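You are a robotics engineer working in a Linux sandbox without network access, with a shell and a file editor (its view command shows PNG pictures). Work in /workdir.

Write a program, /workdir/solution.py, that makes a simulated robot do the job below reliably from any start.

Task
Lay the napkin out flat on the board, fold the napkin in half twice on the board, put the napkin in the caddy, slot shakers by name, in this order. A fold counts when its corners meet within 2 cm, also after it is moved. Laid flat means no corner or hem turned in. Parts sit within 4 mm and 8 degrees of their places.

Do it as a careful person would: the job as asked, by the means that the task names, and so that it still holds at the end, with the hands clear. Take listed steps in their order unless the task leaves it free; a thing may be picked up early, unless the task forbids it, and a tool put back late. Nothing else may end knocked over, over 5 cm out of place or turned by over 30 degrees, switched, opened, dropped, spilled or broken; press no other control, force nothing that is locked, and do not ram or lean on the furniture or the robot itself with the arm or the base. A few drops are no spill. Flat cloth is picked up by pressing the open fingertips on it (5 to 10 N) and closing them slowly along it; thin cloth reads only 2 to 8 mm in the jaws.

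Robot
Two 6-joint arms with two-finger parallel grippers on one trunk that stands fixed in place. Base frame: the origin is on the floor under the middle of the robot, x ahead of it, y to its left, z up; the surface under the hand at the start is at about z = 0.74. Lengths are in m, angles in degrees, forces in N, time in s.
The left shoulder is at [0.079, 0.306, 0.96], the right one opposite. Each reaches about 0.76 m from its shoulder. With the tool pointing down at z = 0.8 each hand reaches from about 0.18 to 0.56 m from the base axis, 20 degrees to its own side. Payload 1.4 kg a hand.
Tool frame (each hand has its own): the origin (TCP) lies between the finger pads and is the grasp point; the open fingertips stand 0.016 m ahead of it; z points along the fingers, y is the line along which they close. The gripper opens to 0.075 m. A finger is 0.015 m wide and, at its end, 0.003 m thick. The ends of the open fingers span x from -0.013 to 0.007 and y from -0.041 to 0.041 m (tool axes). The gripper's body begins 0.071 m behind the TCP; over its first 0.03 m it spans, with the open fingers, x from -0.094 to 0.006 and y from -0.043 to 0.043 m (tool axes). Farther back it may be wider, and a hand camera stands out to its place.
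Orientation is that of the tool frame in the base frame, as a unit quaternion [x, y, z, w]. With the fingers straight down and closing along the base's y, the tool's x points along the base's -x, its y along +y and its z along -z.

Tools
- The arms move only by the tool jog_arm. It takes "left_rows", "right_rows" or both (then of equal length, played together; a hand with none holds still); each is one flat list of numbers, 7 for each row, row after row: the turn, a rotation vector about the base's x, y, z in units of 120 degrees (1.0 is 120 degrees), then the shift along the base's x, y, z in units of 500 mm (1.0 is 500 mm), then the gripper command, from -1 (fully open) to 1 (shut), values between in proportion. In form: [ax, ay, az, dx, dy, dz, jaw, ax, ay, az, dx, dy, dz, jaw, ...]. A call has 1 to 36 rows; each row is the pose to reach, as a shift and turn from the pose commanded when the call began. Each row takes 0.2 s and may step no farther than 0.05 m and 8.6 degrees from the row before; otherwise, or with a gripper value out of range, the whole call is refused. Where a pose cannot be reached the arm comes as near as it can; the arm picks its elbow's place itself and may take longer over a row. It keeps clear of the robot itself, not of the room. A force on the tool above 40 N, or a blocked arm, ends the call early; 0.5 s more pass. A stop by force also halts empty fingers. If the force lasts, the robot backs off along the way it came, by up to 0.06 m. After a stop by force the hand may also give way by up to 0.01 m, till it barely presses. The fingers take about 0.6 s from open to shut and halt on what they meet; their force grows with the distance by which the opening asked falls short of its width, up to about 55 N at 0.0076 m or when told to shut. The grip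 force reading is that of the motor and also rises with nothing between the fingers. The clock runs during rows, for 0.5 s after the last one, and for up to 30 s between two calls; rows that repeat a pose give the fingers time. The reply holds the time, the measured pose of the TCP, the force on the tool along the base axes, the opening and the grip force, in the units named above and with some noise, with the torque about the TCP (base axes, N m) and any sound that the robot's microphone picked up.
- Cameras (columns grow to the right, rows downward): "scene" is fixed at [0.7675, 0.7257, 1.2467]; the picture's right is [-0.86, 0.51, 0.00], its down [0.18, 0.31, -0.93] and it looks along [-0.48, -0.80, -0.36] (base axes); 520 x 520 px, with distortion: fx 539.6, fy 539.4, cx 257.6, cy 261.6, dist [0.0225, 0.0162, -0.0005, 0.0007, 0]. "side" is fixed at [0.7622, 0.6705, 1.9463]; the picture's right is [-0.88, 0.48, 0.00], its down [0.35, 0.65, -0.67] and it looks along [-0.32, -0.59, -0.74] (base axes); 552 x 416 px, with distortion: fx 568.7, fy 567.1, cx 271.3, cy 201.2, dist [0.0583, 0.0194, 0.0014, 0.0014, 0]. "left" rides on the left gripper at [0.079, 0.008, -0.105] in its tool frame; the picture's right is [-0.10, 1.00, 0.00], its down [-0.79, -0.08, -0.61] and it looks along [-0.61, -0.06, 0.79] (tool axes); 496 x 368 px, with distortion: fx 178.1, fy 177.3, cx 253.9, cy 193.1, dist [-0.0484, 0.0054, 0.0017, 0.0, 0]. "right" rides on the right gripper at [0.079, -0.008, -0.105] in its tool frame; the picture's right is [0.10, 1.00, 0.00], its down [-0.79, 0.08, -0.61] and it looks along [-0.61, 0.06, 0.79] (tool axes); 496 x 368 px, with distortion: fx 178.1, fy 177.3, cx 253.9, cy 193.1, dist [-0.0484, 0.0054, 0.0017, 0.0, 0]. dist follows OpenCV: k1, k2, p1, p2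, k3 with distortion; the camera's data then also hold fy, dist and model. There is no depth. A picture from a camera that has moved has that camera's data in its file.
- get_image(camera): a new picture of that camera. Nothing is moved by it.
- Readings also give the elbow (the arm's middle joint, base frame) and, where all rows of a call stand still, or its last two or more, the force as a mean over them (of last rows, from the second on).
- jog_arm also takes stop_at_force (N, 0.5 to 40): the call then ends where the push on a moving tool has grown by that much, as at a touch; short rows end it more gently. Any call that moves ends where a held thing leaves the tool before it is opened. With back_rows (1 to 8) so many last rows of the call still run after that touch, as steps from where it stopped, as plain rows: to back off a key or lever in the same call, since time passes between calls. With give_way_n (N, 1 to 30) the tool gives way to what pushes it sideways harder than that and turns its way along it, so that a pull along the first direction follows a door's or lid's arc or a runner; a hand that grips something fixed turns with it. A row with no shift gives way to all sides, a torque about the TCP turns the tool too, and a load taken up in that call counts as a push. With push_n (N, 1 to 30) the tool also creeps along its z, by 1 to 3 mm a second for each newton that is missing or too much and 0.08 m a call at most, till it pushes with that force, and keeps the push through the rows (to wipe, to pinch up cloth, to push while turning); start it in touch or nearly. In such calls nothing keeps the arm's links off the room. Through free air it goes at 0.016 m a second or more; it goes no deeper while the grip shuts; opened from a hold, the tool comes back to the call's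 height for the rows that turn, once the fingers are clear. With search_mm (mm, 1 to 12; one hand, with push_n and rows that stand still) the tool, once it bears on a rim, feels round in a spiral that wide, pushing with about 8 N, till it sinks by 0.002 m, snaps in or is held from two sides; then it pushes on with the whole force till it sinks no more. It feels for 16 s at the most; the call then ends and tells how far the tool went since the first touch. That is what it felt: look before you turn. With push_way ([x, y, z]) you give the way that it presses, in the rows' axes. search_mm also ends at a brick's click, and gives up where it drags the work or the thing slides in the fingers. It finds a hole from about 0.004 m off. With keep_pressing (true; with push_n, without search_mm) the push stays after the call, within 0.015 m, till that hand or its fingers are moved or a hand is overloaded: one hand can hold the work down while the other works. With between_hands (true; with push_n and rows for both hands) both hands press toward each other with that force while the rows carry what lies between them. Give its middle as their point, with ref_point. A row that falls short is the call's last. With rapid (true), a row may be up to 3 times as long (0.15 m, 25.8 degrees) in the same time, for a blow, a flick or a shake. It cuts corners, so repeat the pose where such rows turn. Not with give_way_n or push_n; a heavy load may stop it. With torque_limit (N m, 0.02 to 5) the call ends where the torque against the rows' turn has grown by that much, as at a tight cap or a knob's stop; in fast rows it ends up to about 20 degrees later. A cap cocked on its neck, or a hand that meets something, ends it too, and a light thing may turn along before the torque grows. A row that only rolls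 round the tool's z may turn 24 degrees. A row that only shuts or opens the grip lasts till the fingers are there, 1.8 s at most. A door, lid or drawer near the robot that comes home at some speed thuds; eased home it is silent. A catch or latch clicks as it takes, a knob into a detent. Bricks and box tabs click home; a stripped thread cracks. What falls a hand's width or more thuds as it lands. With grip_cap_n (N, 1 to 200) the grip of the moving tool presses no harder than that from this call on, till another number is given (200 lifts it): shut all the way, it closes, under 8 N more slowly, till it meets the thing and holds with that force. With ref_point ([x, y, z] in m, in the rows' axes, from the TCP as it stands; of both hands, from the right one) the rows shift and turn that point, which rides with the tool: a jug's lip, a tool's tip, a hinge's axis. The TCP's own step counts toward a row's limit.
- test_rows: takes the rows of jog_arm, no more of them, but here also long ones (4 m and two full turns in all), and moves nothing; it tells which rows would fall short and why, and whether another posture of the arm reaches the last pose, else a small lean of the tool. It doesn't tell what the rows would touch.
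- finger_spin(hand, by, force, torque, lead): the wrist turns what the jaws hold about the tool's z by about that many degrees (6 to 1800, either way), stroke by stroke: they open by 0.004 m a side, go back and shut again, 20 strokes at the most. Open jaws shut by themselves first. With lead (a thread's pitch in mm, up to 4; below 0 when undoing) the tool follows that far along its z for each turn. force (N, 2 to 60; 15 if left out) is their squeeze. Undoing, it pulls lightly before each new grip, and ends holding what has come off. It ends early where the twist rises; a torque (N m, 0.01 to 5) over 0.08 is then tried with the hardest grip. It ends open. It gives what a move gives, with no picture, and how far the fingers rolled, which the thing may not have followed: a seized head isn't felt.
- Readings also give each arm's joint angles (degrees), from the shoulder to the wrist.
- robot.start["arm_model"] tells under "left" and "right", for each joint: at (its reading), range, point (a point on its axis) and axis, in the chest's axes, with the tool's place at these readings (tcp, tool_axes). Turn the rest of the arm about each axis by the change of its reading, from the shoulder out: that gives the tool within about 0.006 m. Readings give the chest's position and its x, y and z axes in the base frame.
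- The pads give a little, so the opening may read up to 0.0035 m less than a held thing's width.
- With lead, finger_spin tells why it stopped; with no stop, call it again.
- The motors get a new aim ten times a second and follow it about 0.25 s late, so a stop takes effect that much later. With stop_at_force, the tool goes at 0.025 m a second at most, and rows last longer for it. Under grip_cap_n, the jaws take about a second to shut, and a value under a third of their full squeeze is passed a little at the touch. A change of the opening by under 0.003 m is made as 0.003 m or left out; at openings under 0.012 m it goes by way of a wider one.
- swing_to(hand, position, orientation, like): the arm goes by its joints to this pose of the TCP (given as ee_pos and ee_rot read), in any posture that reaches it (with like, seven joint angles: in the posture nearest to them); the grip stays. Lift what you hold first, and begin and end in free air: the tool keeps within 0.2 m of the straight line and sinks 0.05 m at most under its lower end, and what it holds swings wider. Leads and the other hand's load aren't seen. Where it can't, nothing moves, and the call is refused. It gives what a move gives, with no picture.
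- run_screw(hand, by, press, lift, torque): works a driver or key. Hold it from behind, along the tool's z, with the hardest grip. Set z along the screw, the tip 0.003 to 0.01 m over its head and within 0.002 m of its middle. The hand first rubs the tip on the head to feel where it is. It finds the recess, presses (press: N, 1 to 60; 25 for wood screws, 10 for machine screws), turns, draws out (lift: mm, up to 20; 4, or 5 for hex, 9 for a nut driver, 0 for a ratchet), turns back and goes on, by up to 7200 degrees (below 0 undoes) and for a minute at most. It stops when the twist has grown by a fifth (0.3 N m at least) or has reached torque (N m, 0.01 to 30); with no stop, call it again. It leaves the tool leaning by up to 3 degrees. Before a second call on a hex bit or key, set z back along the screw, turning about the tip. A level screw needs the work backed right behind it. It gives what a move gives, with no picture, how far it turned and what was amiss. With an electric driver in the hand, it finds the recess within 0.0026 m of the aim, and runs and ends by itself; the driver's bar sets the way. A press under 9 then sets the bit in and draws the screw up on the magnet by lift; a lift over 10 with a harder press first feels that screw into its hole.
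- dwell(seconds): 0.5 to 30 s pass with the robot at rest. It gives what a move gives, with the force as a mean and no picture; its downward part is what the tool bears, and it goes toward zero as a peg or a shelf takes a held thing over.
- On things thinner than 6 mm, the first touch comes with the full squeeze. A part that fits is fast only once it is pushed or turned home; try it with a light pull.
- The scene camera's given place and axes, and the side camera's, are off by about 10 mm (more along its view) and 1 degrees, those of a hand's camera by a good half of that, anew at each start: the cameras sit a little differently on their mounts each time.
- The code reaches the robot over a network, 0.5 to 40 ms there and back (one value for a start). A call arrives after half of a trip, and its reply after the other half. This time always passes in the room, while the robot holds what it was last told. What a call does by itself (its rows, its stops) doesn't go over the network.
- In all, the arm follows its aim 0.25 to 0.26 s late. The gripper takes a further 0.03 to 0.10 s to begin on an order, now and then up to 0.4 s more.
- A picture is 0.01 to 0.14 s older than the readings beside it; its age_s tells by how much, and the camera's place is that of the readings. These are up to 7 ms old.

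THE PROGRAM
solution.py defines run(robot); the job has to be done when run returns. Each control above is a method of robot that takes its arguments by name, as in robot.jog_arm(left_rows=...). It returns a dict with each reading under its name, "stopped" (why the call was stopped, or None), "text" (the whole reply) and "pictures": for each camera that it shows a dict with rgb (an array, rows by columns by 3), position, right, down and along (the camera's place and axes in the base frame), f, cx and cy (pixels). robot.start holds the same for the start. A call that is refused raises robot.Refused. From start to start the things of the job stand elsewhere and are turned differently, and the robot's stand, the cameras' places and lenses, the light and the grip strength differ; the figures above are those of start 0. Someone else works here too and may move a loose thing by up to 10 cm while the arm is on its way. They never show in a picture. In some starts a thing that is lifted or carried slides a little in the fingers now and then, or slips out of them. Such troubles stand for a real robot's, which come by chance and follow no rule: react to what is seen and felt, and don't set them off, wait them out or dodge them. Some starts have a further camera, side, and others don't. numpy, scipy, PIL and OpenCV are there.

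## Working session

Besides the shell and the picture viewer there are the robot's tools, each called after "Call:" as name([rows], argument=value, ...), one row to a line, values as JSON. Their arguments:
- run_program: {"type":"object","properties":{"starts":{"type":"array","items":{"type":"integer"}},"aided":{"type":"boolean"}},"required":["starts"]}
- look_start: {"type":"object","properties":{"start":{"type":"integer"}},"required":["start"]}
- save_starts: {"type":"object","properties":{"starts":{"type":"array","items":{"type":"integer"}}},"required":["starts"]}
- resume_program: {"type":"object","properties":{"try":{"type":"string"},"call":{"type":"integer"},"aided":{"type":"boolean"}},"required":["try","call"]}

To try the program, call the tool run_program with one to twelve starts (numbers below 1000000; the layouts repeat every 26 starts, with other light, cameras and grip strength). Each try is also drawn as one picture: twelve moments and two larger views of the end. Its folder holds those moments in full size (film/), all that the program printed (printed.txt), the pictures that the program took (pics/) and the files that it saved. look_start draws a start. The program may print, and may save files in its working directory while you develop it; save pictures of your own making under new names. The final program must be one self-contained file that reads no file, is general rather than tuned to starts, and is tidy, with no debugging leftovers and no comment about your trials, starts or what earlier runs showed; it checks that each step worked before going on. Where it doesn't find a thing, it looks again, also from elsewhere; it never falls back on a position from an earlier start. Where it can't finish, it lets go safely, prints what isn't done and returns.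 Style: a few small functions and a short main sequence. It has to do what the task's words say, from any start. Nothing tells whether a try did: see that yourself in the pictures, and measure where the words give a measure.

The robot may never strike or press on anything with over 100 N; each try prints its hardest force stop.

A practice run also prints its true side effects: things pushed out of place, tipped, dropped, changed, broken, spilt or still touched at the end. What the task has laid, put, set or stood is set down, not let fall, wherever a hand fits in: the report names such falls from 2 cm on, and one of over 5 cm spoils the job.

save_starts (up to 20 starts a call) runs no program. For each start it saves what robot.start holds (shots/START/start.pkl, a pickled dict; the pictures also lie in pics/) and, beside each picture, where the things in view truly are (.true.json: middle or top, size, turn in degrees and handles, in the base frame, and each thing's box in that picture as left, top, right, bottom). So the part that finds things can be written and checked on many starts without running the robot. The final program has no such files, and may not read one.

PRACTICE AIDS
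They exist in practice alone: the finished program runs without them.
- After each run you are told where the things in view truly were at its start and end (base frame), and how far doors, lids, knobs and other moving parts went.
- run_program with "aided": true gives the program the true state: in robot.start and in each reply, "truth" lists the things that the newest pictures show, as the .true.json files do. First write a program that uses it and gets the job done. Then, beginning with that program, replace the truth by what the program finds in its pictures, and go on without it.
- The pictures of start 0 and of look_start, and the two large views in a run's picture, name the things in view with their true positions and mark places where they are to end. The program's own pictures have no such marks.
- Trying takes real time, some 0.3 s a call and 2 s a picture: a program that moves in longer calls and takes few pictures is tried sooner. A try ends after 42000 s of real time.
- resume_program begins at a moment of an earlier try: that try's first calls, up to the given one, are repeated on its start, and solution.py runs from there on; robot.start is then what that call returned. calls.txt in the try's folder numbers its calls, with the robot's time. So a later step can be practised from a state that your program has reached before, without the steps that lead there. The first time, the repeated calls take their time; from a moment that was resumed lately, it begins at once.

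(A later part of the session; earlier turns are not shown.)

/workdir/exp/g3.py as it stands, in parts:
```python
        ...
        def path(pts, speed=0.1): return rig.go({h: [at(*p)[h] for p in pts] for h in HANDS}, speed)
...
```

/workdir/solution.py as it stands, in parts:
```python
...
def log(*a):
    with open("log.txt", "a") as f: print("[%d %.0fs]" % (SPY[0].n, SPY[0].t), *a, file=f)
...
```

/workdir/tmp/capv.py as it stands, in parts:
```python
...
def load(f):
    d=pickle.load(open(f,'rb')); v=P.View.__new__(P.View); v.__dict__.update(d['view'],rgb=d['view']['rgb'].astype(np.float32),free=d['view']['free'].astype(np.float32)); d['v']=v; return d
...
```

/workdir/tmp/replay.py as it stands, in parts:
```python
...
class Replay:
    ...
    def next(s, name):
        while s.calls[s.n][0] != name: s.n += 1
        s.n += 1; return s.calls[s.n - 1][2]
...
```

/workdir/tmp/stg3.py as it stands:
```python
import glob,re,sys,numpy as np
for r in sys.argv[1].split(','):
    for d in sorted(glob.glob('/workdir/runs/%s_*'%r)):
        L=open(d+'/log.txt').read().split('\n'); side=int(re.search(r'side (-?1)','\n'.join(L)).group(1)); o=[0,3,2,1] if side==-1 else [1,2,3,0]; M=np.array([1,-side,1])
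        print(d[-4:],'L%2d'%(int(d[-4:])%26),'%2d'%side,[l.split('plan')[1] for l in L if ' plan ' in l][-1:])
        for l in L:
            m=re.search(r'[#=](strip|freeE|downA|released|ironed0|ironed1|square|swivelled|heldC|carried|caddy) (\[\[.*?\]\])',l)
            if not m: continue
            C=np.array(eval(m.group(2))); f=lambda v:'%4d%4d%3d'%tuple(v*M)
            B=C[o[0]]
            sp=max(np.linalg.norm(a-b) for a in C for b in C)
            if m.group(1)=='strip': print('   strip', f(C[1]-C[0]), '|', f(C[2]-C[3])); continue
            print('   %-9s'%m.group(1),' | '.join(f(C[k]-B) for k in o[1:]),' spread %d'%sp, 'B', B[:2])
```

```bash
cd /workdir; python3 tmp/strip.py solution.py; python3 -m py_compile solution.py; wc -l solution.py; grep -n "log(\|probe\|TAG\|snap2\|open(\|truth" solution.py | head; python3 - <<'E'
import glob,os,re,collections
R=collections.defaultdict(list)
for d in glob.glob('runs/*_start*'):
    try:
        L=open(d+'/calls.txt').read().strip().split('\n'); t=float(L[-1].split()[1])
        fs=[os.path.getmtime(f) for f in glob.glob(d+'/*')+glob.glob(d+'/pics/*')]
        c=re.findall(r'\[\d+ (\d+)s\] clock (\d+):(\d+):(\d+)',open(d+'/log.txt').read()) if os.path.exists(d+'/log.txt') else []
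        w=[(int(a),int(h)*3600+int(m)*60+int(s)) for a,h,m,s in c]
        R[int(d[5:8])].append((t,max(fs)-min(fs),w))
    except Exception as e: pass
for k in sorted(R):
    v=R[k]; t=max(x[0] for x in v)
    if t>100 and (len(v)<10 or k>=122):
        w=[x[2] for x in v if len(x[2])>1]
        print(k,len(v),'sim',int(t),'files',int(max(x[1] for x in v)),'rate',[round((a[-1][1]-a[0][1])%86400/max(a[-1][0]-a[0][0],1),1) for a in w][:6], 'last', max([a[-1][0] for a in w] or [0]))
E
```

```text
1937 solution.py
160:    logs = np.log(np.maximum(rgb, 0) + 4)
1494:    light = np.log(rgb.mean(-1) + 8)
1547:    light, alike = np.log(rgb + 8), likeness(rgb, name) * seen
5 2 sim 117 files 1798428235 rate [] last 0
8 1 sim 141 files 1798429852 rate [] last 0
9 1 sim 148 files 1798430360 rate [] last 0
10 1 sim 108 files 1798430692 rate [] last 0
12 1 sim 140 files 1798433017 rate [] last 0
15 1 sim 167 files 1798433872 rate [] last 0
16 1 sim 175 files 1798434368 rate [] last 0
17 1 sim 171 files 1798434590 rate [] last 0
18 1 sim 166 files 1798434831 rate [] last 0
19 1 sim 178 files 1798435285 rate [] last 0
20 1 sim 167 files 1798435526 rate [] last 0
21 1 sim 176 files 1798436338 rate [] last 0
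22 1 sim 189 files 1798436696 rate [] last 0
23 1 sim 163 files 1798437105 rate [] last 0
24 1 sim 164 files 1798437285 rate [] last 0
25 1 sim 170 files 1798437524 rate [] last 0
26 1 sim 168 files 1798437825 rate [] last 0
27 1 sim 174 files 1798438115 rate [] last 0
28 1 sim 143 files 1798438181 rate [] last 0
29 1 sim 167 files 1798438530 rate [] last 0
30 1 sim 166 files 1798438912 rate [] last 0
31 1 sim 165 files 1798439334 rate [] last 0
32 1 sim 158 files 1798440206 rate [] last 0
34 1 sim 176 files 1798441265 rate [] last 0
35 1 sim 125 files 1798441660 rate [] last 0
36 1 sim 207 files 1798443266 rate [] last 0
37 1 sim 162 files 1798443867 rate [] last 0
38 1 sim 161 files 1798444144 rate [] last 0
39 1 sim 160 files 1798444829 rate [] last 0
40 1 sim 160 files 1798444989 rate [] last 0
41 1 sim 160 files 1798445130 rate [] last 0
42 1 sim 199 files 1798445426 rate [] last 0
43 1 sim 173 files 1798445697 rate [] last 0
44 1 sim 175 files 1798446004 rate [] last 0
45 1 sim 178 files 1798446295 rate [] last 0
46 1 sim 149 files 1798446451 rate [] last 0
47 1 sim 174 files 1798446627 rate [] last 0
48 1 sim 164 files 1798447097 rate [] last 0
49 1 sim 194 files 1798447454 rate [] last 0
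50 1 sim 195 files 1798447793 rate [] last 0
51 1 sim 189 files 1798448033 rate [] last 0
52 5 sim 219 files 1798449576 rate [] last 0
54 3 sim 353 files 1798452914 rate [] last 0
55 3 sim 236 files 1798454382 rate [] last 0
56 4 sim 261 files 1798456279 rate [] last 0
57 6 sim 241 files 1798458229 rate [] last 0
58 1 sim 239 files 1798459678 rate [] last 0
59 1 sim 201 files 1798460974 rate [] last 0
60 1 sim 218 files 1798462217 rate [] last 0
61 1 sim 252 files 1798462414 rate [] last 0
62 1 sim 145 files 1798462952 rate [] last 0
63 1 sim 143 files 1798463276 rate [] last 0
64 1 sim 161 files 1798463658 rate [] last 0
65 6 sim 341 files 1798464615 rate [] last 0
67 1 sim 146 files 1798465524 rate [] last 0
68 1 sim 226 files 1798466249 rate [] last 0
69 1 sim 280 files 1798467267 rate [] last 0
70 1 sim 289 files 1798468251 rate [] last 0
71 1 sim 296 files 1798469154 rate [] last 0
73 1 sim 278 files 1798470428 rate [] last 0
74 1 sim 284 files 1798470744 rate [] last 0
75 1 sim 291 files 1798471589 rate [] last 0
76 1 sim 293 files 1798472090 rate [] last 0
77 1 sim 240 files 1798473430 rate [] last 0
78 1 sim 296 files 1798474754 rate [] last 0
79 1 sim 301 files 1798475022 rate [] last 0
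80 1 sim 297 files 1798475282 rate [] last 0
81 1 sim 282 files 1798476289 rate [] last 0
82 1 sim 322 files 1798476854 rate [] last 0
83 1 sim 337 files 1798477779 rate [] last 0
84 1 sim 338 files 1798477974 rate [] last 0
85 1 sim 325 files 1798478560 rate [] last 0
86 1 sim 199 files 1798478854 rate [] last 0
87 1 sim 262 files 1798479634 rate [] last 0
88 1 sim 258 files 1798480415 rate [] last 0
89 1 sim 192 files 1798480713 rate [] last 0
90 1 sim 197 files 1798481030 rate [] last 0
91 1 sim 326 files 1798481459 rate [] last 0
92 4 sim 380 files 1798483746 rate [] last 0
94 9 sim 1845 files 1798492197 rate [] last 0
99 1 sim 158 files 1798502624 rate [1.7] last 158
100 1 sim 159 files 1798502919 rate [1.7] last 159
101 1 sim 158 files 1798503193 rate [1.5] last 158
113 1 sim 215 files 1798535411 rate [4.3] last 215
114 1 sim 212 files 1798536146 rate [3.3] last 212
122 12 sim 408 files 1798581599 rate [11.3, 9.7, 11.1, 8.1, 9.3, 8.6] last 409
123 12 sim 400 files 1798588227 rate [5.2, 6.1, 5.3, 6.0, 5.1, 6.0] last 401
124 12 sim 806 files 1798593416 rate [3.9, 4.1, 4.3, 4.1, 4.2, 4.0] last 806
125 12 sim 733 files 1798597813 rate [4.1, 5.3, 4.4, 4.0, 4.3, 4.2] last 734
126 6 sim 228 files 1798599394 rate [] last 0
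128 12 sim 380 files 1798602038 rate [5.8, 5.2, 5.5, 5.7, 5.8, 5.4] last 344
131 12 sim 426 files 1798606429 rate [6.6, 6.0, 6.6, 6.2, 6.3, 6.1] last 385
undefined set()
unused []
```

Call:
run_program(starts=[10000,10001,10002,10003,10004,10005])

```text
start 10000: the program ran to its end; ended at 650 s after 484 calls; force stops 0; side effects: none; picture: runs/132_start10000/film.png
truly, at the start (base frame, m): napkin middle [0.395, 0.026, 0.775], its own corners [[0.545, -0.013, 0.775], [0.471, 0.169, 0.763], [0.28, 0.01, 0.763], [0.331, -0.125, 0.763]], 46% lying open; board top [0.407, -0.004, 0.762], turned -92.0 degrees; caddy top [0.353, -0.37, 0.746], turned -90.0 degrees; cheese shaker middle [0.444, 0.279, 0.788], turned 1.0 degrees; chili shaker middle [0.323, 0.376, 0.788], turned 67.0 degrees; basil shaker middle [0.459, 0.35, 0.788], turned -90.0 degrees; garlic shaker middle [0.25, 0.266, 0.788], turned -14.0 degrees; fennel shaker middle [0.37, 0.304, 0.788], turned 20.0 degrees; board middle [0.407, -0.004, 0.751], turned -92.0 degrees; shaker stand middle [0.384, 0.31, 0.753], turned -90.0 degrees; caddy middle [0.389, -0.37, 0.755], turned -90.0 degrees
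truly, at the end (base frame, m): napkin middle [0.346, -0.366, 0.751], its own corners [[0.372, -0.265, 0.747], [0.361, -0.278, 0.766], [0.364, -0.264, 0.758], [0.383, -0.267, 0.748]], 26% lying open; board top [0.407, -0.004, 0.762], turned -92.0 degrees; caddy top [0.353, -0.37, 0.746], turned -90.0 degrees; cheese shaker middle [0.524, -0.273, 0.784], turned -20.0 degrees; chili shaker middle [0.525, -0.321, 0.784], turned -98.0 degrees; basil shaker middle [0.525, -0.371, 0.784], turned 107.0 degrees; garlic shaker middle [0.525, -0.42, 0.784], turned 159.0 degrees; fennel shaker middle [0.526, -0.468, 0.784], turned -137.0 degrees; caddy middle [0.389, -0.37, 0.755], turned -90.0 degrees; shaker stand middle [0.384, 0.31, 0.753], turned -90.0 degrees

start 10001: the program ran to its end; ended at 828 s after 598 calls; force stops 0; side effects: none; picture: runs/132_start10001/film.png
truly, at the start (base frame, m): napkin middle [0.535, -0.058, 0.775], its own corners [[0.676, -0.115, 0.777], [0.628, 0.074, 0.763], [0.414, -0.063, 0.763], [0.448, -0.192, 0.763]], 43% lying open; board top [0.508, -0.101, 0.762], turned -92.0 degrees; caddy top [0.453, -0.47, 0.746], turned -90.0 degrees; cheese shaker middle [0.651, 0.165, 0.778], turned -108.0 degrees; chili shaker middle [0.357, 0.271, 0.788], turned -17.0 degrees; basil shaker middle [0.538, 0.25, 0.788], turned 0.0 degrees; garlic shaker middle [0.43, 0.186, 0.788], turned 0.0 degrees; fennel shaker middle [0.477, 0.258, 0.788], turned -136.0 degrees; board middle [0.508, -0.101, 0.751], turned -92.0 degrees; shaker stand middle [0.477, 0.228, 0.753], turned -90.0 degrees
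truly, at the end (base frame, m): napkin middle [0.46, -0.477, 0.75], its own corners [[0.45, -0.369, 0.747], [0.447, -0.383, 0.765], [0.44, -0.37, 0.755], [0.465, -0.369, 0.749]], 28% lying open; board top [0.508, -0.101, 0.762], turned -92.0 degrees; caddy top [0.452, -0.47, 0.746], turned -90.0 degrees; cheese shaker middle [0.625, -0.373, 0.784], turned 151.0 degrees; chili shaker middle [0.624, -0.421, 0.784], turned -124.0 degrees; basil shaker middle [0.624, -0.47, 0.784], turned -111.0 degrees; garlic shaker middle [0.624, -0.519, 0.784], turned -108.0 degrees; fennel shaker middle [0.625, -0.568, 0.784], turned 121.0 degrees; caddy middle [0.489, -0.47, 0.755], turned -90.0 degrees; shaker stand middle [0.477, 0.228, 0.753], turned -90.0 degrees

start 10002: the program ran to its end; ended at 1231 s after 782 calls; force stops 0; side effects: none; picture: runs/132_start10002/film.png
truly, at the start (base frame, m): napkin middle [0.483, -0.022, 0.775], its own corners [[0.64, -0.044, 0.777], [0.548, 0.123, 0.763], [0.371, -0.062, 0.763], [0.428, -0.167, 0.763]], 42% lying open; board top [0.496, -0.011, 0.762], turned -89.0 degrees; caddy top [0.453, -0.37, 0.746], turned -90.0 degrees; cheese shaker middle [0.589, 0.291, 0.788], turned -68.0 degrees; chili shaker middle [0.381, 0.379, 0.788], turned -156.0 degrees; basil shaker middle [0.593, 0.353, 0.788], turned -145.0 degrees; garlic shaker middle [0.375, 0.234, 0.788], turned 158.0 degrees; fennel shaker middle [0.513, 0.311, 0.788], turned -157.0 degrees; board middle [0.496, -0.011, 0.751], turned -89.0 degrees; shaker stand middle [0.484, 0.31, 0.753], turned -90.0 degrees; caddy middle [0.489, -0.37, 0.755], turned -90.0 degrees
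truly, at the end (base frame, m): napkin middle [0.538, 0.046, 0.768], its own corners [[0.497, -0.095, 0.763], [0.529, 0.174, 0.763], [0.497, 0.206, 0.746], [0.414, -0.069, 0.763]], 50% lying open; board top [0.496, -0.011, 0.762], turned -89.0 degrees; caddy top [0.453, -0.37, 0.746], turned -90.0 degrees; cheese shaker middle [0.589, 0.291, 0.788], turned -68.0 degrees; chili shaker middle [0.381, 0.379, 0.788], turned -156.0 degrees; basil shaker middle [0.593, 0.353, 0.788], turned -145.0 degrees; garlic shaker middle [0.375, 0.234, 0.788], turned 158.0 degrees; fennel shaker middle [0.513, 0.311, 0.788], turned -157.0 degrees; caddy middle [0.489, -0.37, 0.755], turned -90.0 degrees; shaker stand middle [0.484, 0.31, 0.753], turned -90.0 degrees
Stopped because the napkin does not lie flat. Not done: lay the napkin flat and fold it; fold it again; put it in the caddy; slot the shakers.

start 10003: the program ran to its end; ended at 599 s after 450 calls; force stops 0; side effects: none; picture: runs/132_start10003/film.png
truly, at the start (base frame, m): napkin middle [0.456, 0.025, 0.775], its own corners [[0.607, 0.0, 0.776], [0.532, 0.173, 0.763], [0.348, -0.003, 0.763], [0.396, -0.126, 0.763]], 46% lying open; board top [0.459, 0.045, 0.762], turned -90.0 degrees; caddy top [0.403, -0.32, 0.746], turned -90.0 degrees; cheese shaker middle [0.514, 0.318, 0.788], turned 32.0 degrees; chili shaker middle [0.306, 0.413, 0.788], turned -118.0 degrees; basil shaker middle [0.612, 0.428, 0.778], turned -118.0 degrees; garlic shaker middle [0.324, 0.344, 0.788], turned -110.0 degrees; fennel shaker middle [0.406, 0.372, 0.788], turned 66.0 degrees; board middle [0.459, 0.045, 0.751], turned -90.0 degrees; shaker stand middle [0.423, 0.379, 0.753], turned -82.0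 degrees; caddy middle [0.439, -0.32, 0.755], turned -90.0 degrees
truly, at the end (base frame, m): napkin middle [0.39, -0.315, 0.75], its own corners [[0.396, -0.206, 0.759], [0.387, -0.211, 0.747], [0.388, -0.216, 0.748], [0.404, -0.207, 0.753]], 26% lying open; board top [0.459, 0.045, 0.762], turned -90.0 degrees; caddy top [0.403, -0.32, 0.746], turned -90.0 degrees; cheese shaker middle [0.575, -0.222, 0.784], turned -4.0 degrees; chili shaker middle [0.576, -0.27, 0.784], turned 72.0 degrees; basil shaker middle [0.575, -0.32, 0.784], turned 112.0 degrees; garlic shaker middle [0.575, -0.368, 0.784], turned 100.0 degrees; fennel shaker middle [0.575, -0.417, 0.784], turned -60.0 degrees; shaker stand middle [0.423, 0.379, 0.753], turned -82.0 degrees; caddy middle [0.439, -0.32, 0.755], turned -90.0 degrees
truly, parts that move: second light switch rocker turns from -7 (shut) to 7 (open) degrees: 7 at the start, 7 to 7 on the way, 7 at the end

start 10004: the program ran to its end; ended at 648 s after 483 calls; force stops 0; side effects: none; picture: runs/132_start10004/film.png
truly, at the start (base frame, m): napkin middle [0.464, -0.076, 0.776], its own corners [[0.613, -0.115, 0.776], [0.54, 0.067, 0.763], [0.349, -0.096, 0.763], [0.389, -0.218, 0.763]], 44% lying open; board top [0.465, -0.061, 0.762], turned -92.0 degrees; caddy top [0.403, -0.42, 0.746], turned -90.0 degrees; cheese shaker middle [0.522, 0.212, 0.788], turned -96.0 degrees; chili shaker middle [0.416, 0.303, 0.788], turned -45.0 degrees; basil shaker middle [0.544, 0.305, 0.788], turned -47.0 degrees; garlic shaker middle [0.323, 0.189, 0.788], turned -14.0 degrees; fennel shaker middle [0.475, 0.233, 0.788], turned 175.0 degrees; board middle [0.465, -0.061, 0.751], turned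 -92.0 degrees; shaker stand middle [0.437, 0.261, 0.753], turned -96.0 degrees; caddy middle [0.439, -0.42, 0.755], turned -90.0 degrees
truly, at the end (base frame, m): napkin middle [0.401, -0.426, 0.75], its own corners [[0.389, -0.314, 0.747], [0.4, -0.326, 0.762], [0.379, -0.331, 0.75], [0.391, -0.327, 0.748]], 27% lying open; board top [0.465, -0.061, 0.762], turned -92.0 degrees; caddy top [0.403, -0.42, 0.746], turned -90.0 degrees; cheese shaker middle [0.575, -0.321, 0.784], turned 140.0 degrees; chili shaker middle [0.576, -0.371, 0.784], turned -172.0 degrees; basil shaker middle [0.576, -0.42, 0.784], turned -178.0 degrees; garlic shaker middle [0.574, -0.468, 0.784], turned -122.0 degrees; fennel shaker middle [0.573, -0.517, 0.784], turned 59.0 degrees; caddy middle [0.439, -0.42, 0.755], turned -90.0 degrees; shaker stand middle [0.437, 0.261, 0.753], turned -96.0 degrees

start 10005: the program ran to its end; ended at 810 s after 575 calls; force stops 0; side effects: none; picture: runs/132_start10005/film.png
truly, at the start (base frame, m): napkin middle [0.37, -0.089, 0.775], its own corners [[0.522, -0.132, 0.777], [0.461, 0.049, 0.763], [0.251, -0.111, 0.763], [0.291, -0.229, 0.763]], 44% lying open; board top [0.357, -0.068, 0.762], turned -90.0 degrees; caddy top [0.303, -0.42, 0.746], turned -90.0 degrees; cheese shaker middle [0.412, 0.207, 0.788], turned -91.0 degrees; chili shaker middle [0.228, 0.289, 0.788], turned -91.0 degrees; basil shaker middle [0.506, 0.315, 0.778], turned 72.0 degrees; garlic shaker middle [0.207, 0.219, 0.788], turned 55.0 degrees; fennel shaker middle [0.351, 0.276, 0.788], turned -165.0 degrees; board middle [0.357, -0.068, 0.751], turned -90.0 degrees; shaker stand middle [0.322, 0.248, 0.753], turned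 -91.0 degrees; caddy middle [0.339, -0.42, 0.755], turned -90.0 degrees
truly, at the end (base frame, m): napkin middle [0.299, -0.424, 0.75], its own corners [[0.349, -0.323, 0.747], [0.339, -0.336, 0.768], [0.326, -0.328, 0.752], [0.346, -0.329, 0.748]], 26% lying open; board top [0.357, -0.068, 0.762], turned -90.0 degrees; caddy top [0.303, -0.42, 0.746], turned -90.0 degrees; cheese shaker middle [0.475, -0.323, 0.784], turned 133.0 degrees; chili shaker middle [0.475, -0.37, 0.784], turned 55.0 degrees; basil shaker middle [0.475, -0.421, 0.784], turned -4.0 degrees; garlic shaker middle [0.475, -0.469, 0.784], turned -148.0 degrees; fennel shaker middle [0.476, -0.518, 0.784], turned 69.0 degrees; caddy middle [0.339, -0.42, 0.755], turned -90.0 degrees; shaker stand middle [0.322, 0.248, 0.753], turned -91.0 degrees
truly, parts that move: second light switch rocker turns from -7 (shut) to 7 (open) degrees: 7 at the start, 7 to 7 on the way, 7 at the end
```

```bash
cd /workdir; for d in runs/*_start1000?; do echo $d; cat $d/printed.txt | head -5; cmp $d/solution.py solution.py; done
```

```text
runs/132_start10000
runs/132_start10001
runs/132_start10002
Stopped because the napkin does not lie flat. Not done: lay the napkin flat and fold it; fold it again; put it in the caddy; slot the shakers.
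runs/132_start10003
runs/132_start10004
runs/132_start10005
```

```bash
cd /workdir; cp solution.py tmp/plain132.py; python3 - <<'E'
import numpy as np,glob,os
R={10000:[[0.372,-0.265,0.747],[0.361,-0.278,0.766],[0.364,-0.264,0.758],[0.383,-0.267,0.748]],
10001:[[0.45,-0.369,0.747],[0.447,-0.383,0.765],[0.44,-0.37,0.755],[0.465,-0.369,0.749]],
10003:[[0.396,-0.206,0.759],[0.387,-0.211,0.747],[0.388,-0.216,0.748],[0.404,-0.207,0.753]],
10004:[[0.389,-0.314,0.747],[0.4,-0.326,0.762],[0.379,-0.331,0.75],[0.391,-0.327,0.748]],
10005:[[0.349,-0.323,0.747],[0.339,-0.336,0.768],[0.326,-0.328,0.752],[0.346,-0.329,0.748]]}
for k,C in R.items():
    C=np.array(C)*1000; D=np.linalg.norm(C[:,None]-C[None],axis=2); D2=np.linalg.norm((C[:,None]-C[None])[...,:2],axis=2)
    print(k,'3D %.1f'%D.max(),'2D %.1f'%D2.max(),'pairs 01 %.0f 03 %.0f 12 %.0f 23 %.0f'%(D[0,1],D[0,3],D[1,2],D[2,3]))
import time
for d in sorted(glob.glob('runs/132_*')):
    p=sorted(os.path.getmtime(f) for f in glob.glob(d+'/pics/*')); print(d,len(p),time.strftime('%H:%M',time.gmtime(p[0])),time.strftime('%H:%M',time.gmtime(p[-1])),time.strftime('%H:%M',time.gmtime(os.path.getmtime(d+'/film.png'))))
E
```

```text
10000 3D 30.5 2D 24.6 pairs 01 26 03 11 12 16 23 22
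10001 3D 27.9 2D 25.0 pairs 01 23 03 15 12 18 23 26
10003 3D 19.0 2D 18.4 pairs 01 16 03 10 12 5 23 19
10004 3D 24.7 2D 21.6 pairs 01 22 03 13 12 25 23 13
10005 3D 26.6 2D 23.5 pairs 01 27 03 7 12 22 23 20
runs/132_start10000 190 00:00 00:00 00:00
runs/132_start10001 236 00:00 00:00 00:00
runs/132_start10002 272 00:00 00:00 00:00
runs/132_start10003 190 00:00 00:00 00:00
runs/132_start10004 194 00:00 00:00 00:00
runs/132_start10005 216 00:00 00:00 00:00
```

View /workdir/runs/132_start10002/film.png

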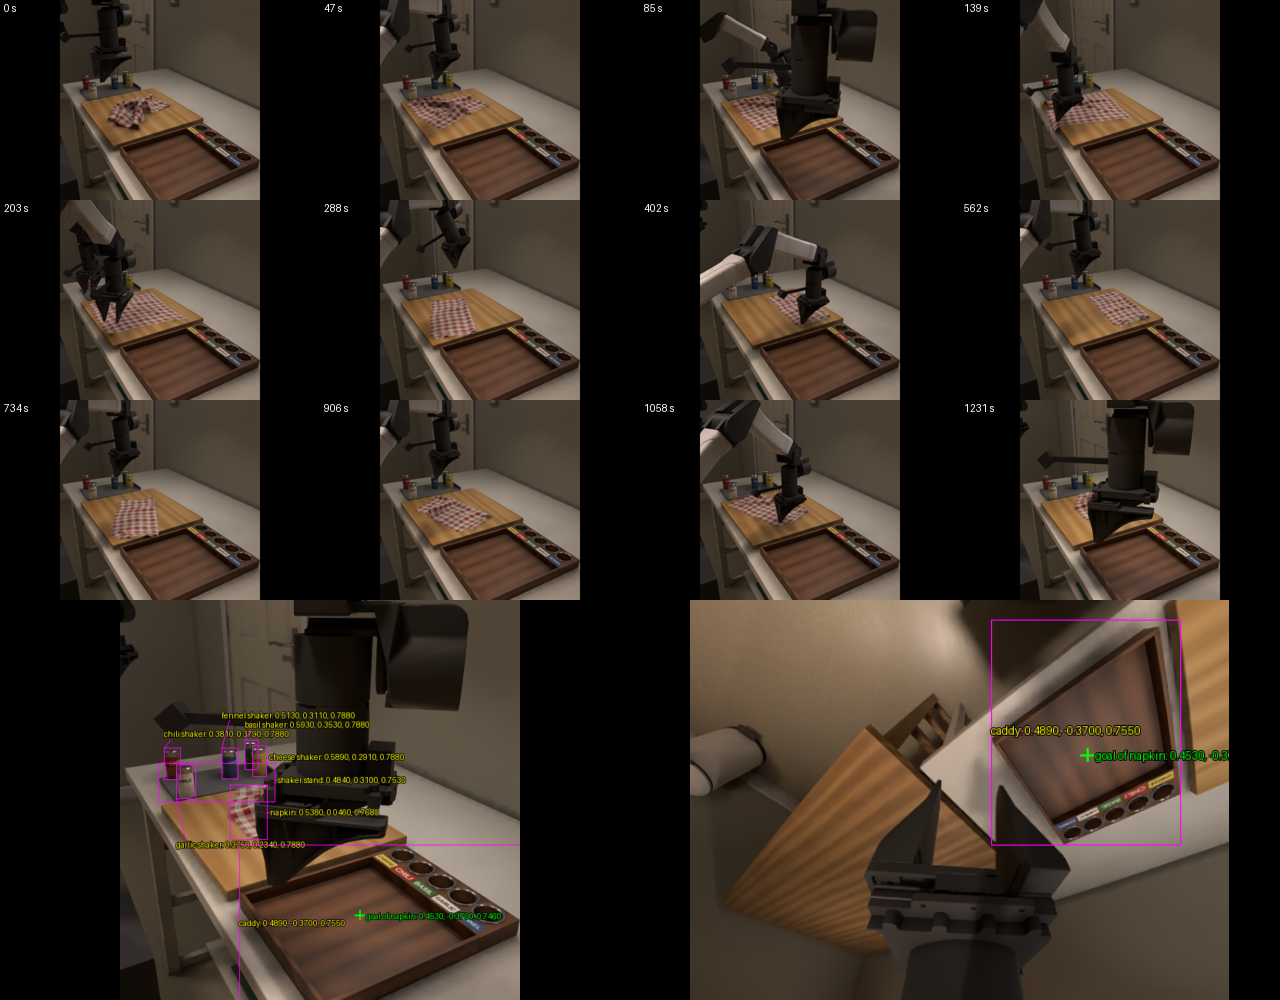

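View /workdir/runs/132_start10000/film.png

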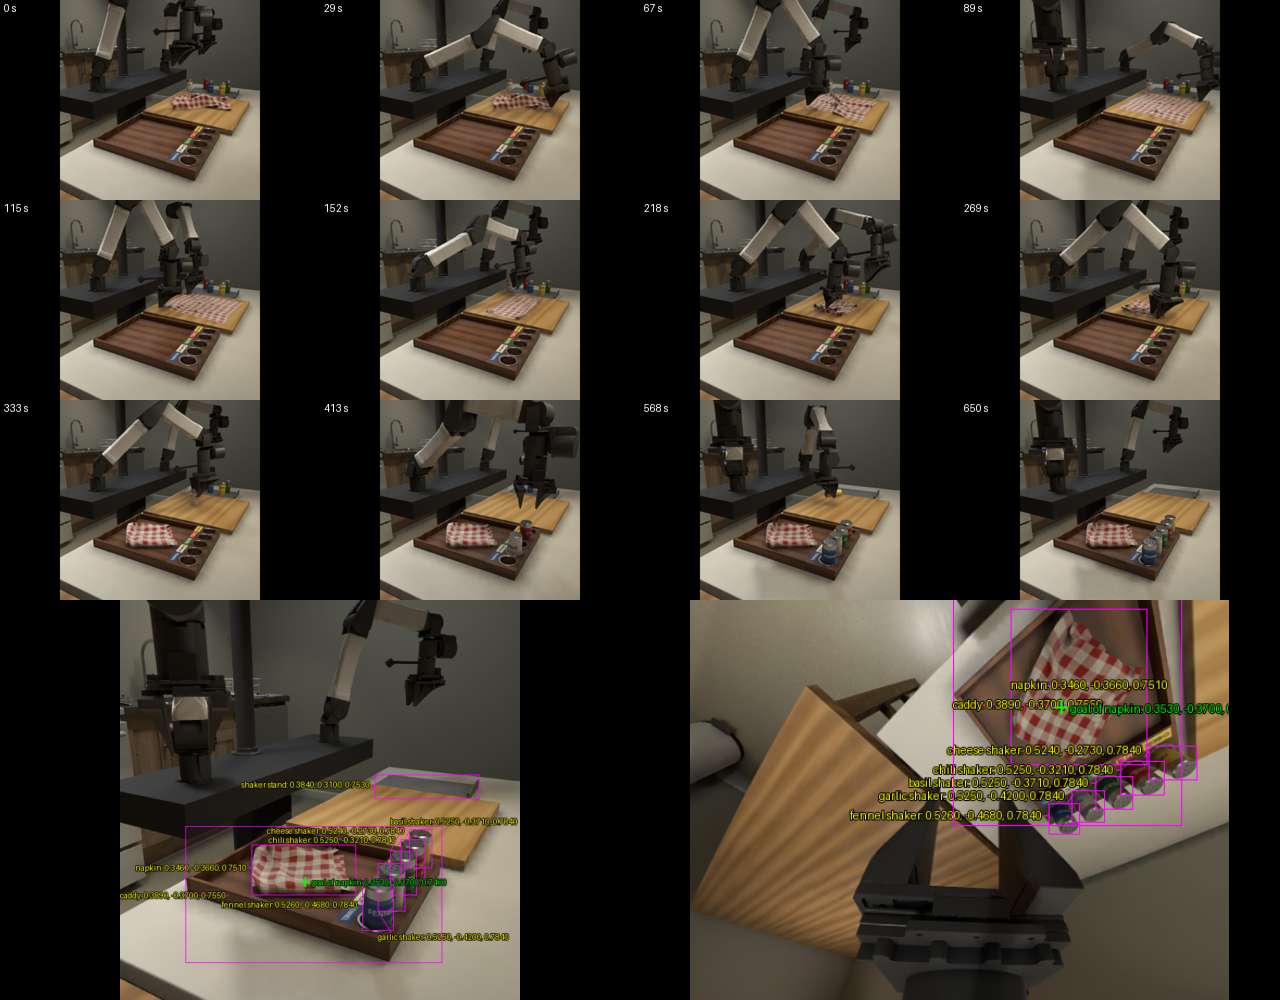

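```bash
cd /workdir; python3 tmp/stg3.py 131 | grep "^3\|released\|ironed" | cut -c1-90; python3 - <<'E'
import pickle
c=pickle.load(open('runs/132_start10002/calls.pkl','rb'))
x=next(k for k in c if k[0]=='get_image'); print(x[1], list(x[2].keys())[-5:], {k:(list(v.keys()) if isinstance(v,dict) else type(v)) for k,v in x[2].get('pictures',{}).items()})
E
ls runs/132_start10002 runs/132_start10002/pics | head -14; grep -n "def misfit" -A8 parts/50*; grep -l "calls.pkl" tmp/*.py
```

```text
3433 L 1 -1 []
3434 L 2  1 []
   released    10  23  0 |  152  38  4 |   19  16 14  spread 156 B [-89  59]
   ironed0     11  23  0 |  155  27  4 |   12  12 11  spread 157 B [-85  44]
   ironed1     12  22  0 |  155  21  4 |   11  10 11  spread 156 B [-112   55]
3435 L 3 -1 []
   released     7   5  1 |   18   3 33 |   36  10 10  spread 38 B [-155 -110]
   ironed0      7   5  1 |   18 -28  2 |   42   3 14  spread 44 B [-146  -97]
   ironed1      7   5  1 |   13 -29  0 |   45   3  7  spread 45 B [-138  -87]
3440 L 8 -1 []
   released     5   6  1 |   -3  -4 10 |   16  11 16  spread 25 B [-137 -105]
   ironed0      6   5  1 |   -4  -7  5 |    3  -6 11  spread 16 B [-129  -90]
   ironed1      6   5  1 |   -3  -8  5 |    4  -9 10  spread 16 B [-154 -108]
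3442 L10 -1 []
   released    20   3  1 |   14  -4  6 |   16  16  9  spread 24 B [-100 -133]
   ironed0     20   3  0 |   14  -7  3 |    8   0  9  spread 20 B [ -92 -120]
   ironed1     19   3  0 |   14  -9  2 |    4  -2 10  spread 19 B [-116 -138]
3443 L11 -1 []
   released    -3  13  1 |   14   5 15 |   19  23 23  spread 37 B [-149    2]
   ironed0     -3  14  0 |    2  -3  0 |    0   7  6  spread 17 B [-148    8]
   ironed1     -3  14  0 |   -1  -2  0 |   -3   5  4  spread 16 B [-153    5]
3446 L14  1 []
   released     1   9  8 |   14   6 13 |   10  14 11  spread 20 B [-68  24]
   ironed0      0   9  1 |   11   6  2 |   -5   2  4  spread 16 B [-70  22]
   ironed1     -1   8  1 |    9   5  2 |   -6  -2  5  spread 16 B [-97  49]
3447 L15 -1 []
   released    -7  18  0 |    7  -9 13 |   40  46  6  spread 64 B [-165  -69]
   ironed0     -8  17  0 |    4 -10 14 |   35  49  5  spread 67 B [-162  -64]
   ironed1     -8  17  0 |    0 -11 14 |   37  52  2  spread 74 B [-156  -61]
3448 L16 -1 []
   released     8   3  5 |    5   0 15 |   31  13 20  spread 39 B [-115  -93]
   ironed0      7   3  1 |    0  -1  6 |    7   1 15  spread 16 B [-105  -81]
   ironed1      7   3  1 |   -1  -1  6 |    4   2 15  spread 15 B [-133  -98]
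3451 L19  1 []
   released     3   6  1 |   10   9 11 |   10  -1 13  spread 17 B [-116   41]
   ironed0      2   6  1 |    4   9  9 |   -5   6 16  spread 17 B [-108   27]
   ironed1      2   6  0 |   -3   7 10 |  -10   4 18  spread 21 B [-122   37]
3452 L20 -1 []
   released    -1   7  6 |   -1   0 18 |    7  19 14  spread 24 B [-144 -119]
   ironed0      0   6  2 |   -3  -6  6 |    3   7  8  spread 14 B [-138 -106]
   ironed1     -1   6  2 |   -3  -6  5 |    0   4  6  spread 12 B [-150 -118]
3456 L24 -1 []
   released    13   5  8 |   15 -15  7 |   33  32 22  spread 52 B [-107 -119]
   ironed0     10   5  2 |   16 -17  0 |    2   5  3  spread 26 B [-102 -119]
   ironed1      9   5  2 |   14 -16  0 |   -5   5  3  spread 28 B [-121 -130]
runs/132_start10002:
calls.txt
film
film.png
pics
printed.txt
solution.py

runs/132_start10002/pics:
000_left.json
000_left.png
000_right.json
000_right.png
000_scene.json
81:    def misfit(self, length, width):
82-        """How unlike a rectangle of this length along x and this width the outline is; under 1 is a good likeness."""
83-        return max(np.abs(self.sides() - np.tile([length, width], 2)).max() / 0.04,
84-                   abs(self.area - length * width / NAPKIN_SIDE ** 2) / 0.06)
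85-
86-    def is_flat(self):
87-        """Whether no corner or hem is turned in."""
88-        return self.area > 0.92 and (self.shortfalls() < HEM_PLAY).all() and self.angles().max() < 108
89-
tmp/calls.py
tmp/cl.py
tmp/ev_sv.py
tmp/f2.py
tmp/f3.py
tmp/gar.py
tmp/load.py
tmp/mkt3.py
tmp/notes.py
tmp/pin.py
tmp/replay.py
tmp/roll.py
tmp/t20.py
tmp/tq.pyTraceback (most recent call last):
  File "<stdin>", line 2, in <module>
FileNotFoundError: [Errno 2] No such file or directory: 'runs/132_start10002/calls.pkl'
```

```bash
cd /workdir; awk '$2>200 && $2<330 && /get_image/' runs/132_start10002/calls.txt | tr '\n' ';'; ls runs/132_start10002/pics | grep png | sed -n 55,90p | tr '\n' ' '; cat tmp/capv.py | head -30
```

```text
141 203.3 s get_image;142 203.6 s get_image;158 229.2 s get_image;159 229.5 s get_image;161 232.2 s get_image;162 232.4 s get_image;167 239.9 s get_image;172 248.3 s get_image;174 250.3 s get_image;184 267.8 s get_image;186 269.8 s get_image;197 285.8 s get_image;199 287.7 s get_image;211 306.4 s get_image;213 308.3 s get_image;300_right.png 302_right.png 314_right.png 316_right.png 329_right.png 331_right.png 343_right.png 345_right.png 356_right.png 358_right.png 367_right.png 369_right.png 379_right.png 381_right.png 394_right.png 396_right.png 408_right.png 410_right.png 419_right.png 421_right.png 434_right.png 436_right.png 445_right.png 447_right.png 457_right.png 459_right.png 468_right.png 470_right.png 483_right.png 485_right.png 496_right.png 499_right.png 511_right.png 513_right.png 525_right.png 527_right.png import sys,pickle,glob,numpy as np,cv2
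sys.path.insert(0,'/workdir')
import importlib.util
import subprocess
subprocess.run("cd /workdir; python3 tmp/strip.py tmp/plain.py",shell=True)
spec=importlib.util.spec_from_file_location("P","/workdir/tmp/plain.py"); P=importlib.util.module_from_spec(spec); spec.loader.exec_module(P)
def load(f):
    d=pickle.load(open(f,'rb')); v=P.View.__new__(P.View); v.__dict__.update(d['view'],rgb=d['view']['rgb'].astype(np.float32),free=d['view']['free'].astype(np.float32)); d['v']=v; return d
if __name__=="__main__":
    ims=[]
    for a in sys.argv[1:]:
        r,s,c=a.split(':'); d=load('/workdir/runs/%s_start%s/v%03d.pkl'%(r,s,int(c))); v=d['v']
        im=np.clip(v.rgb,0,255).astype(np.uint8)[...,::-1].copy()
        im[v.free<0.5]=(im[v.free<0.5]*0.6+[60,0,0]).astype(np.uint8)
        for t in d['truth']:
            if t['name'].endswith('shaker'):
                p=np.array(t['centre'])+[0,0,0.038]; u=v.project(p).astype(int); cv2.circle(im,tuple(int(k) for k in u),2,(0,255,0),-1); print(a,t['name'],t['centre'],t['tilt'])
        ims.append(im)
    while len(ims)%3: ims.append(ims[0]*0)
    cv2.imwrite('/workdir/tmp/m.png',np.vstack([np.hstack(ims[i:i+3]) for i in range(0,len(ims),3)]))
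```

```bash
cd /workdir; python3 - <<'E'
import glob,cv2,numpy as np
ims=[]
for n in (141,142,158,159,161,162,167,172,174,184,186,197):
    f=glob.glob('runs/132_start10002/pics/%03d_*.png'%n)[0]; im=cv2.resize(cv2.imread(f),(400,297)); cv2.putText(im,f.split('/')[-1],(4,16),0,0.55,(0,255,0),2); ims.append(im)
cv2.imwrite('tmp/m.png',np.vstack([np.hstack(ims[i:i+4]) for i in range(0,12,4)]))
E
sed -n 154,200p runs/132_start10002/calls.txt | cut -c1-40 | tr '\n' ';'
```

```text
154 218.7 s jog_arm;155 219.7 s jog_arm;156 221.8 s jog_arm;157 229.2 s jog_arm;158 229.2 s get_image;159 229.5 s get_image;160 232.2 s jog_arm;161 232.2 s get_image;162 232.4 s get_image;163 234.7 s jog_arm;164 235.4 s jog_arm;165 237.6 s jog_arm;166 239.9 s jog_arm;167 239.9 s get_image;168 243.0 s jog_arm;169 244.8 s jog_arm;170 245.5 s jog_arm;171 248.3 s jog_arm;172 248.3 s get_image;173 250.3 s jog_arm;174 250.3 s get_image;175 254.9 s jog_arm;176 255.7 s jog_arm;177 257.8 s jog_arm;178 260.5 s jog_arm;179 261.3 s jog_arm;180 262.2 s jog_arm;181 263.1 s jog_arm;182 264.3 s jog_arm;183 267.8 s jog_arm;184 267.8 s get_image;185 269.8 s jog_arm;186 269.8 s get_image;187 272.9 s jog_arm;188 273.7 s jog_arm;189 274.4 s jog_arm;190 276.5 s jog_arm;191 280.0 s jog_arm;192 281.0 s jog_arm;193 281.9 s jog_arm;194 282.6 s jog_arm;195 283.8 s jog_arm;196 285.8 s jog_arm;197 285.8 s get_image;198 287.7 s jog_arm;199 287.7 s get_image;200 292.3 s jog_arm;Traceback (most recent call last):
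  File "<stdin>", line 4, in <module>
IndexError: list index out of range
```

View /workdir/tmp/m.png

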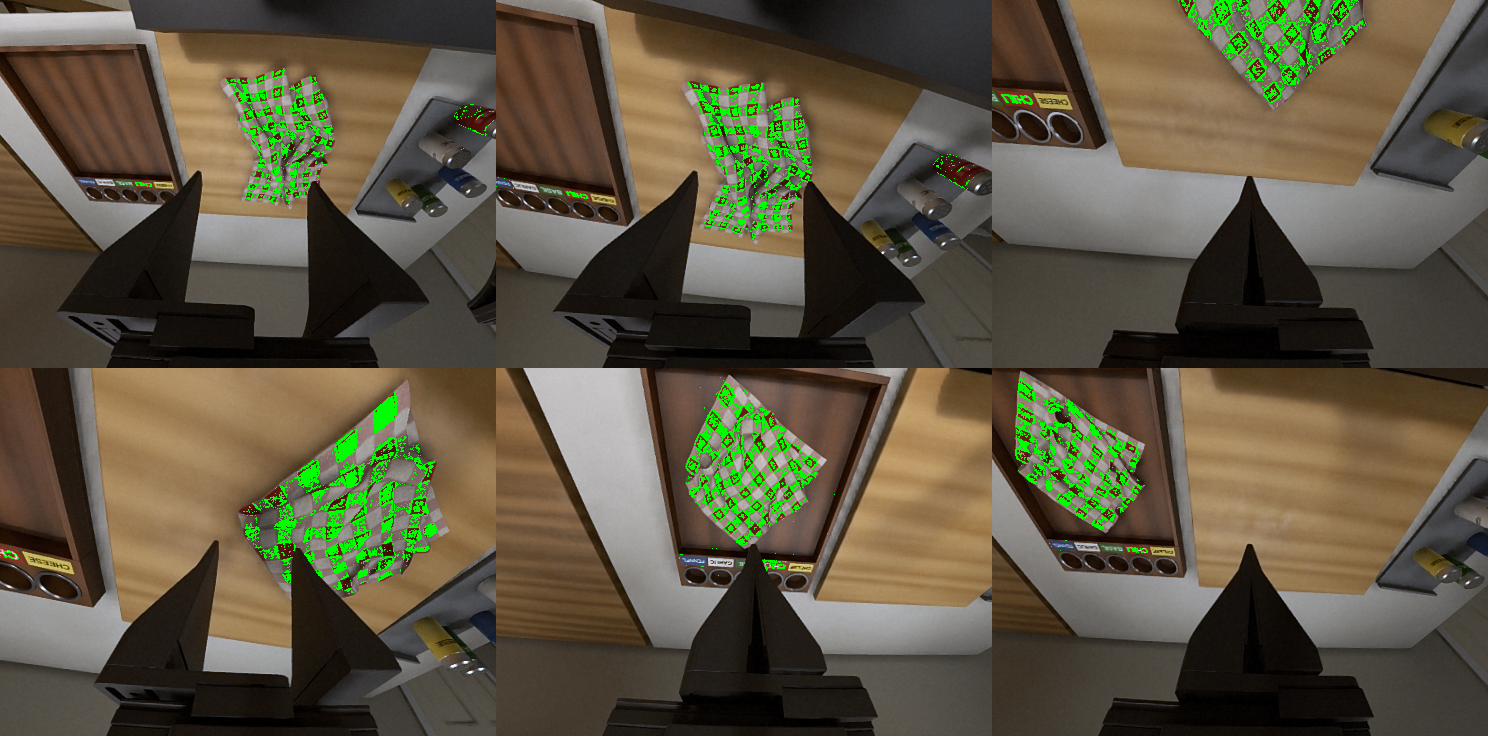

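```bash
cd /workdir; cat exp/base.py | head -40; sed -n 1,49p exp/wrap.py; grep -n "checkpoint\|=square\|ironed1" runs/131_start3448/log.txt | tail -5 | cut -c1-200; ls runs/131_start3448/cp*
```

```text
X, Y = np.eye(3)[:2]
START = int(os.getcwd().split("start")[-1].split("_")[0]) if "start" in os.getcwd() else 0
def state(rig, tag, cams=()):
    for c in cams or ("scene",):
        im = SPY[0].get_image(camera=c)["pictures"][c]["rgb"]
        if cams: cv2.imwrite("s%03d_%s_%s.png" % (SPY[0].n, tag, c), im[..., ::-1])
    C = truth("napkin", "own_corners"); B = truth("board", "top")
    d = lambda i, j: int(round(1000 * np.linalg.norm(C[i] - C[j])))
    log("@" + tag, ((C - B) * 1000).round().astype(int).tolist(), "sides", [d(0, 1), d(1, 2), d(2, 3), d(3, 0)], "diag", [d(0, 2), d(1, 3)],
        "open", truth("napkin", "lies_open"), "top", int(1000 * (truth("napkin", "top_z") - BOARD_Z)))
    return C
def resumed(robot, run, k):
    import glob
    return restore(robot, sorted(glob.glob("/workdir/runs/%s_start%d/cp*.pkl" % (run, START)))[k], START)[0]
def variant():
    L = open("/workdir/tmp/queue.txt").read().split("\n"); open("/workdir/tmp/queue.txt", "w").write("\n".join(L[1:]))
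    log("variant", L[0]); return eval("dict(" + L[0] + ")")
def spread(C):
    return int(1000 * max(np.linalg.norm(a - b) for a in C for b in C))

def truth_now(rig):
    SPY[0].get_image(camera="scene"); return truth("napkin", "own_corners")
def pairs(rig, tag):
    """corners relative to the board, in the order far-left, near-left, near-right, far-right of the flat napkin"""
    C = truth_now(rig)[[1, 2, 3, 0]]; D = ((C - board_top(rig)[:3, 3]) * 1000).round().astype(int)
    log("#" + tag, D.tolist(), "L", (D[0] - D[1]).tolist(), "R", (D[3] - D[2]).tolist(), "spread", spread(C)); return C
AID = [True]
def note(rig, tag, views, napkin=None, point=None):
    C = None
    line = ""
    if SPY[0].truth:
        C = truth("napkin", "own_corners"); B = board_top(rig)[:3, 3]
        err = [int(1000 * np.linalg.norm((C - p)[:, :2], axis=1).min()) for p in napkin.corners] if napkin else None
        line = "z%s open %.2f err %s" % (((C - B)[:, 2] * 1000).round().astype(int), truth("napkin", "lies_open"), np.array(err))
    if napkin: log("@" + tag[:6], line, "A%.2f" % napkin.area, (napkin.sides() * 1000).astype(int), "a%s" % napkin.angles().astype(int))
    pickle.dump(dict(views=[dict(v.__dict__, rgb=v.rgb.astype(np.float16), free=v.free.astype(np.uint8)) for v in views], state=rig.world.state, C=C, open=truth("napkin", "lies_open") if C is not None else 0), open("k%03d_%s.pkl" % (SPY[0].n, tag), "wb"))
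    z = BOARD_Z if point is None else point[2]
    g = Grid(board_top(rig)[:3, 3] if point is None else point, (0.44, 0.44) if point is None else (0.3, 0.3), 0.001); P = [g.picture(v, z + 0.002) for v in views]
    w = [s * (1e-6 + np.exp(-np.linalg.norm(g.xy - v.place[:2] - [0.05, 0], axis=-1) / 0.01 + 20)) for (c, s), v in zip(P, views)]
    im = np.clip(sum(c * k[..., None] for (c, s), k in zip(P, w)) / (sum(w)[..., None] + 1e-12), 0, 255).astype(np.uint8)[..., ::-1].copy()
    for c in [] if C is None else C: cv2.circle(im, tuple(int(k) for k in g.cell(c)[::-1]), 4, (0, 255, 0), 1)
    for c in napkin.corners if napkin else []: cv2.circle(im, tuple(int(k) for k in g.cell(c)[::-1]), 2, (255, 255, 0), -1)
    cv2.imwrite("s%03d_%s.png" % (SPY[0].n, tag), im[::-1, ::-1]); checkpoint(rig)
TAG = ["start"]
_nob = napkin_on_board
def napkin_on_board(rig, views):
    n = _nob(rig, views); RIG[:] = [rig]; note(rig, TAG[0], views, n); return n
_pick_up = pick_up
ROCK = []
def rocked(rig, axes): ROCK.append([round(float(a @ rig.reading[h + "_torque"]) * 100) for h, a in axes.items()] + [round(rig.reading[h + "_contact_force"][2]) for h in axes])
def pick_up(rig, pinches, *a, **k):
    ROCK[:] = []; ok = _pick_up(rig, pinches, *a, **k); log("rock", np.array(ROCK).T.tolist())
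    log("pick", ok, [(h[0], "t%d" % round(np.degrees(np.arccos(-p.pose(rig, h)[2, 2]))), ((rig.tip(h) - p.middle - p.drift * p.bite)[:2] * 1000).round().astype(int).tolist(), rig.gap(h)) for h, p in pinches.items()])
    return ok
def tagged(name):
    f = globals()[name]
    def g(*a, **k):
        TAG[0] = name[:11]; return f(*a, **k)
    globals()[name] = g
for name in ("draw_corners_out", "unroll_corner", "first_fold", "push_away", "second_fold"): tagged(name)

def peeked(rig, hand, seen, spot, outward, both):
    snap2("peek", hand); C = truth("napkin", "own_corners"); near = np.argsort(np.linalg.norm((C - spot)[:, :2], axis=1))[:2]
    really = (C[near, 2] - BOARD_Z).min() > 0.025
    log("peek", both, really, seen and round(1000 * (seen.farthest(outward) - spot) @ outward), mm(C[near] - rig.tip(hand)), rig.gap(hand)); return both
def closed_truly(rig):
    return round(heading_of(truth("napkin") - truth("napkin", "own_corners").mean(0)))
def mm(v): return (np.asarray(v) * 1000).round().astype(int).tolist()
def snap2(tag, cam="scene"):
    im = SPY[0].get_image(camera=cam)["pictures"][cam]
    if cam != "scene":
        return cv2.imwrite("s%03d_%s.png" % (SPY[0].n, tag), cv2.resize(im["rgb"][10:330, 94:414], (440, 440))[..., ::-1])
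    v = View(im); u = v.project(truth("napkin", "own_corners").mean(0) + 0.02 * UP).astype(int)
    a = np.pad(im["rgb"], ((120, 120), (120, 120), (0, 0)))[u[1]:u[1] + 240, u[0]:u[0] + 240]
    if a.size: cv2.imwrite("s%03d_%s.png" % (SPY[0].n, tag), cv2.resize(a, (440, 440))[..., ::-1])
57:[153 195s] checkpoint
75:[195 235s] #ironed1 [[-133, -98, 1], [-129, -96, 16], [-134, -99, 7], [-126, -95, 2]] tips [[90, 20, 126], [-83, -81, 50]] [0.0299, 0.0619]
77:[200 242s] checkpoint
78:[201 242s] =square [[-133, -98, 1], [-129, -96, 16], [-134, -99, 7], [-126, -95, 2]] pairs [[-7, -3, -1], [5, 3, 9]] spread 15 open 0.27 top 25
82:[213 263s] checkpoint
runs/131_start3448/cp021.pkl
runs/131_start3448/cp034.pkl
runs/131_start3448/cp047.pkl
runs/131_start3448/cp058.pkl
runs/131_start3448/cp072.pkl
runs/131_start3448/cp093.pkl
runs/131_start3448/cp096.pkl
runs/131_start3448/cp104.pkl
runs/131_start3448/cp113.pkl
runs/131_start3448/cp130.pkl
runs/131_start3448/cp136.pkl
runs/131_start3448/cp153.pkl
runs/131_start3448/cp200.pkl
runs/131_start3448/cp213.pkl
```

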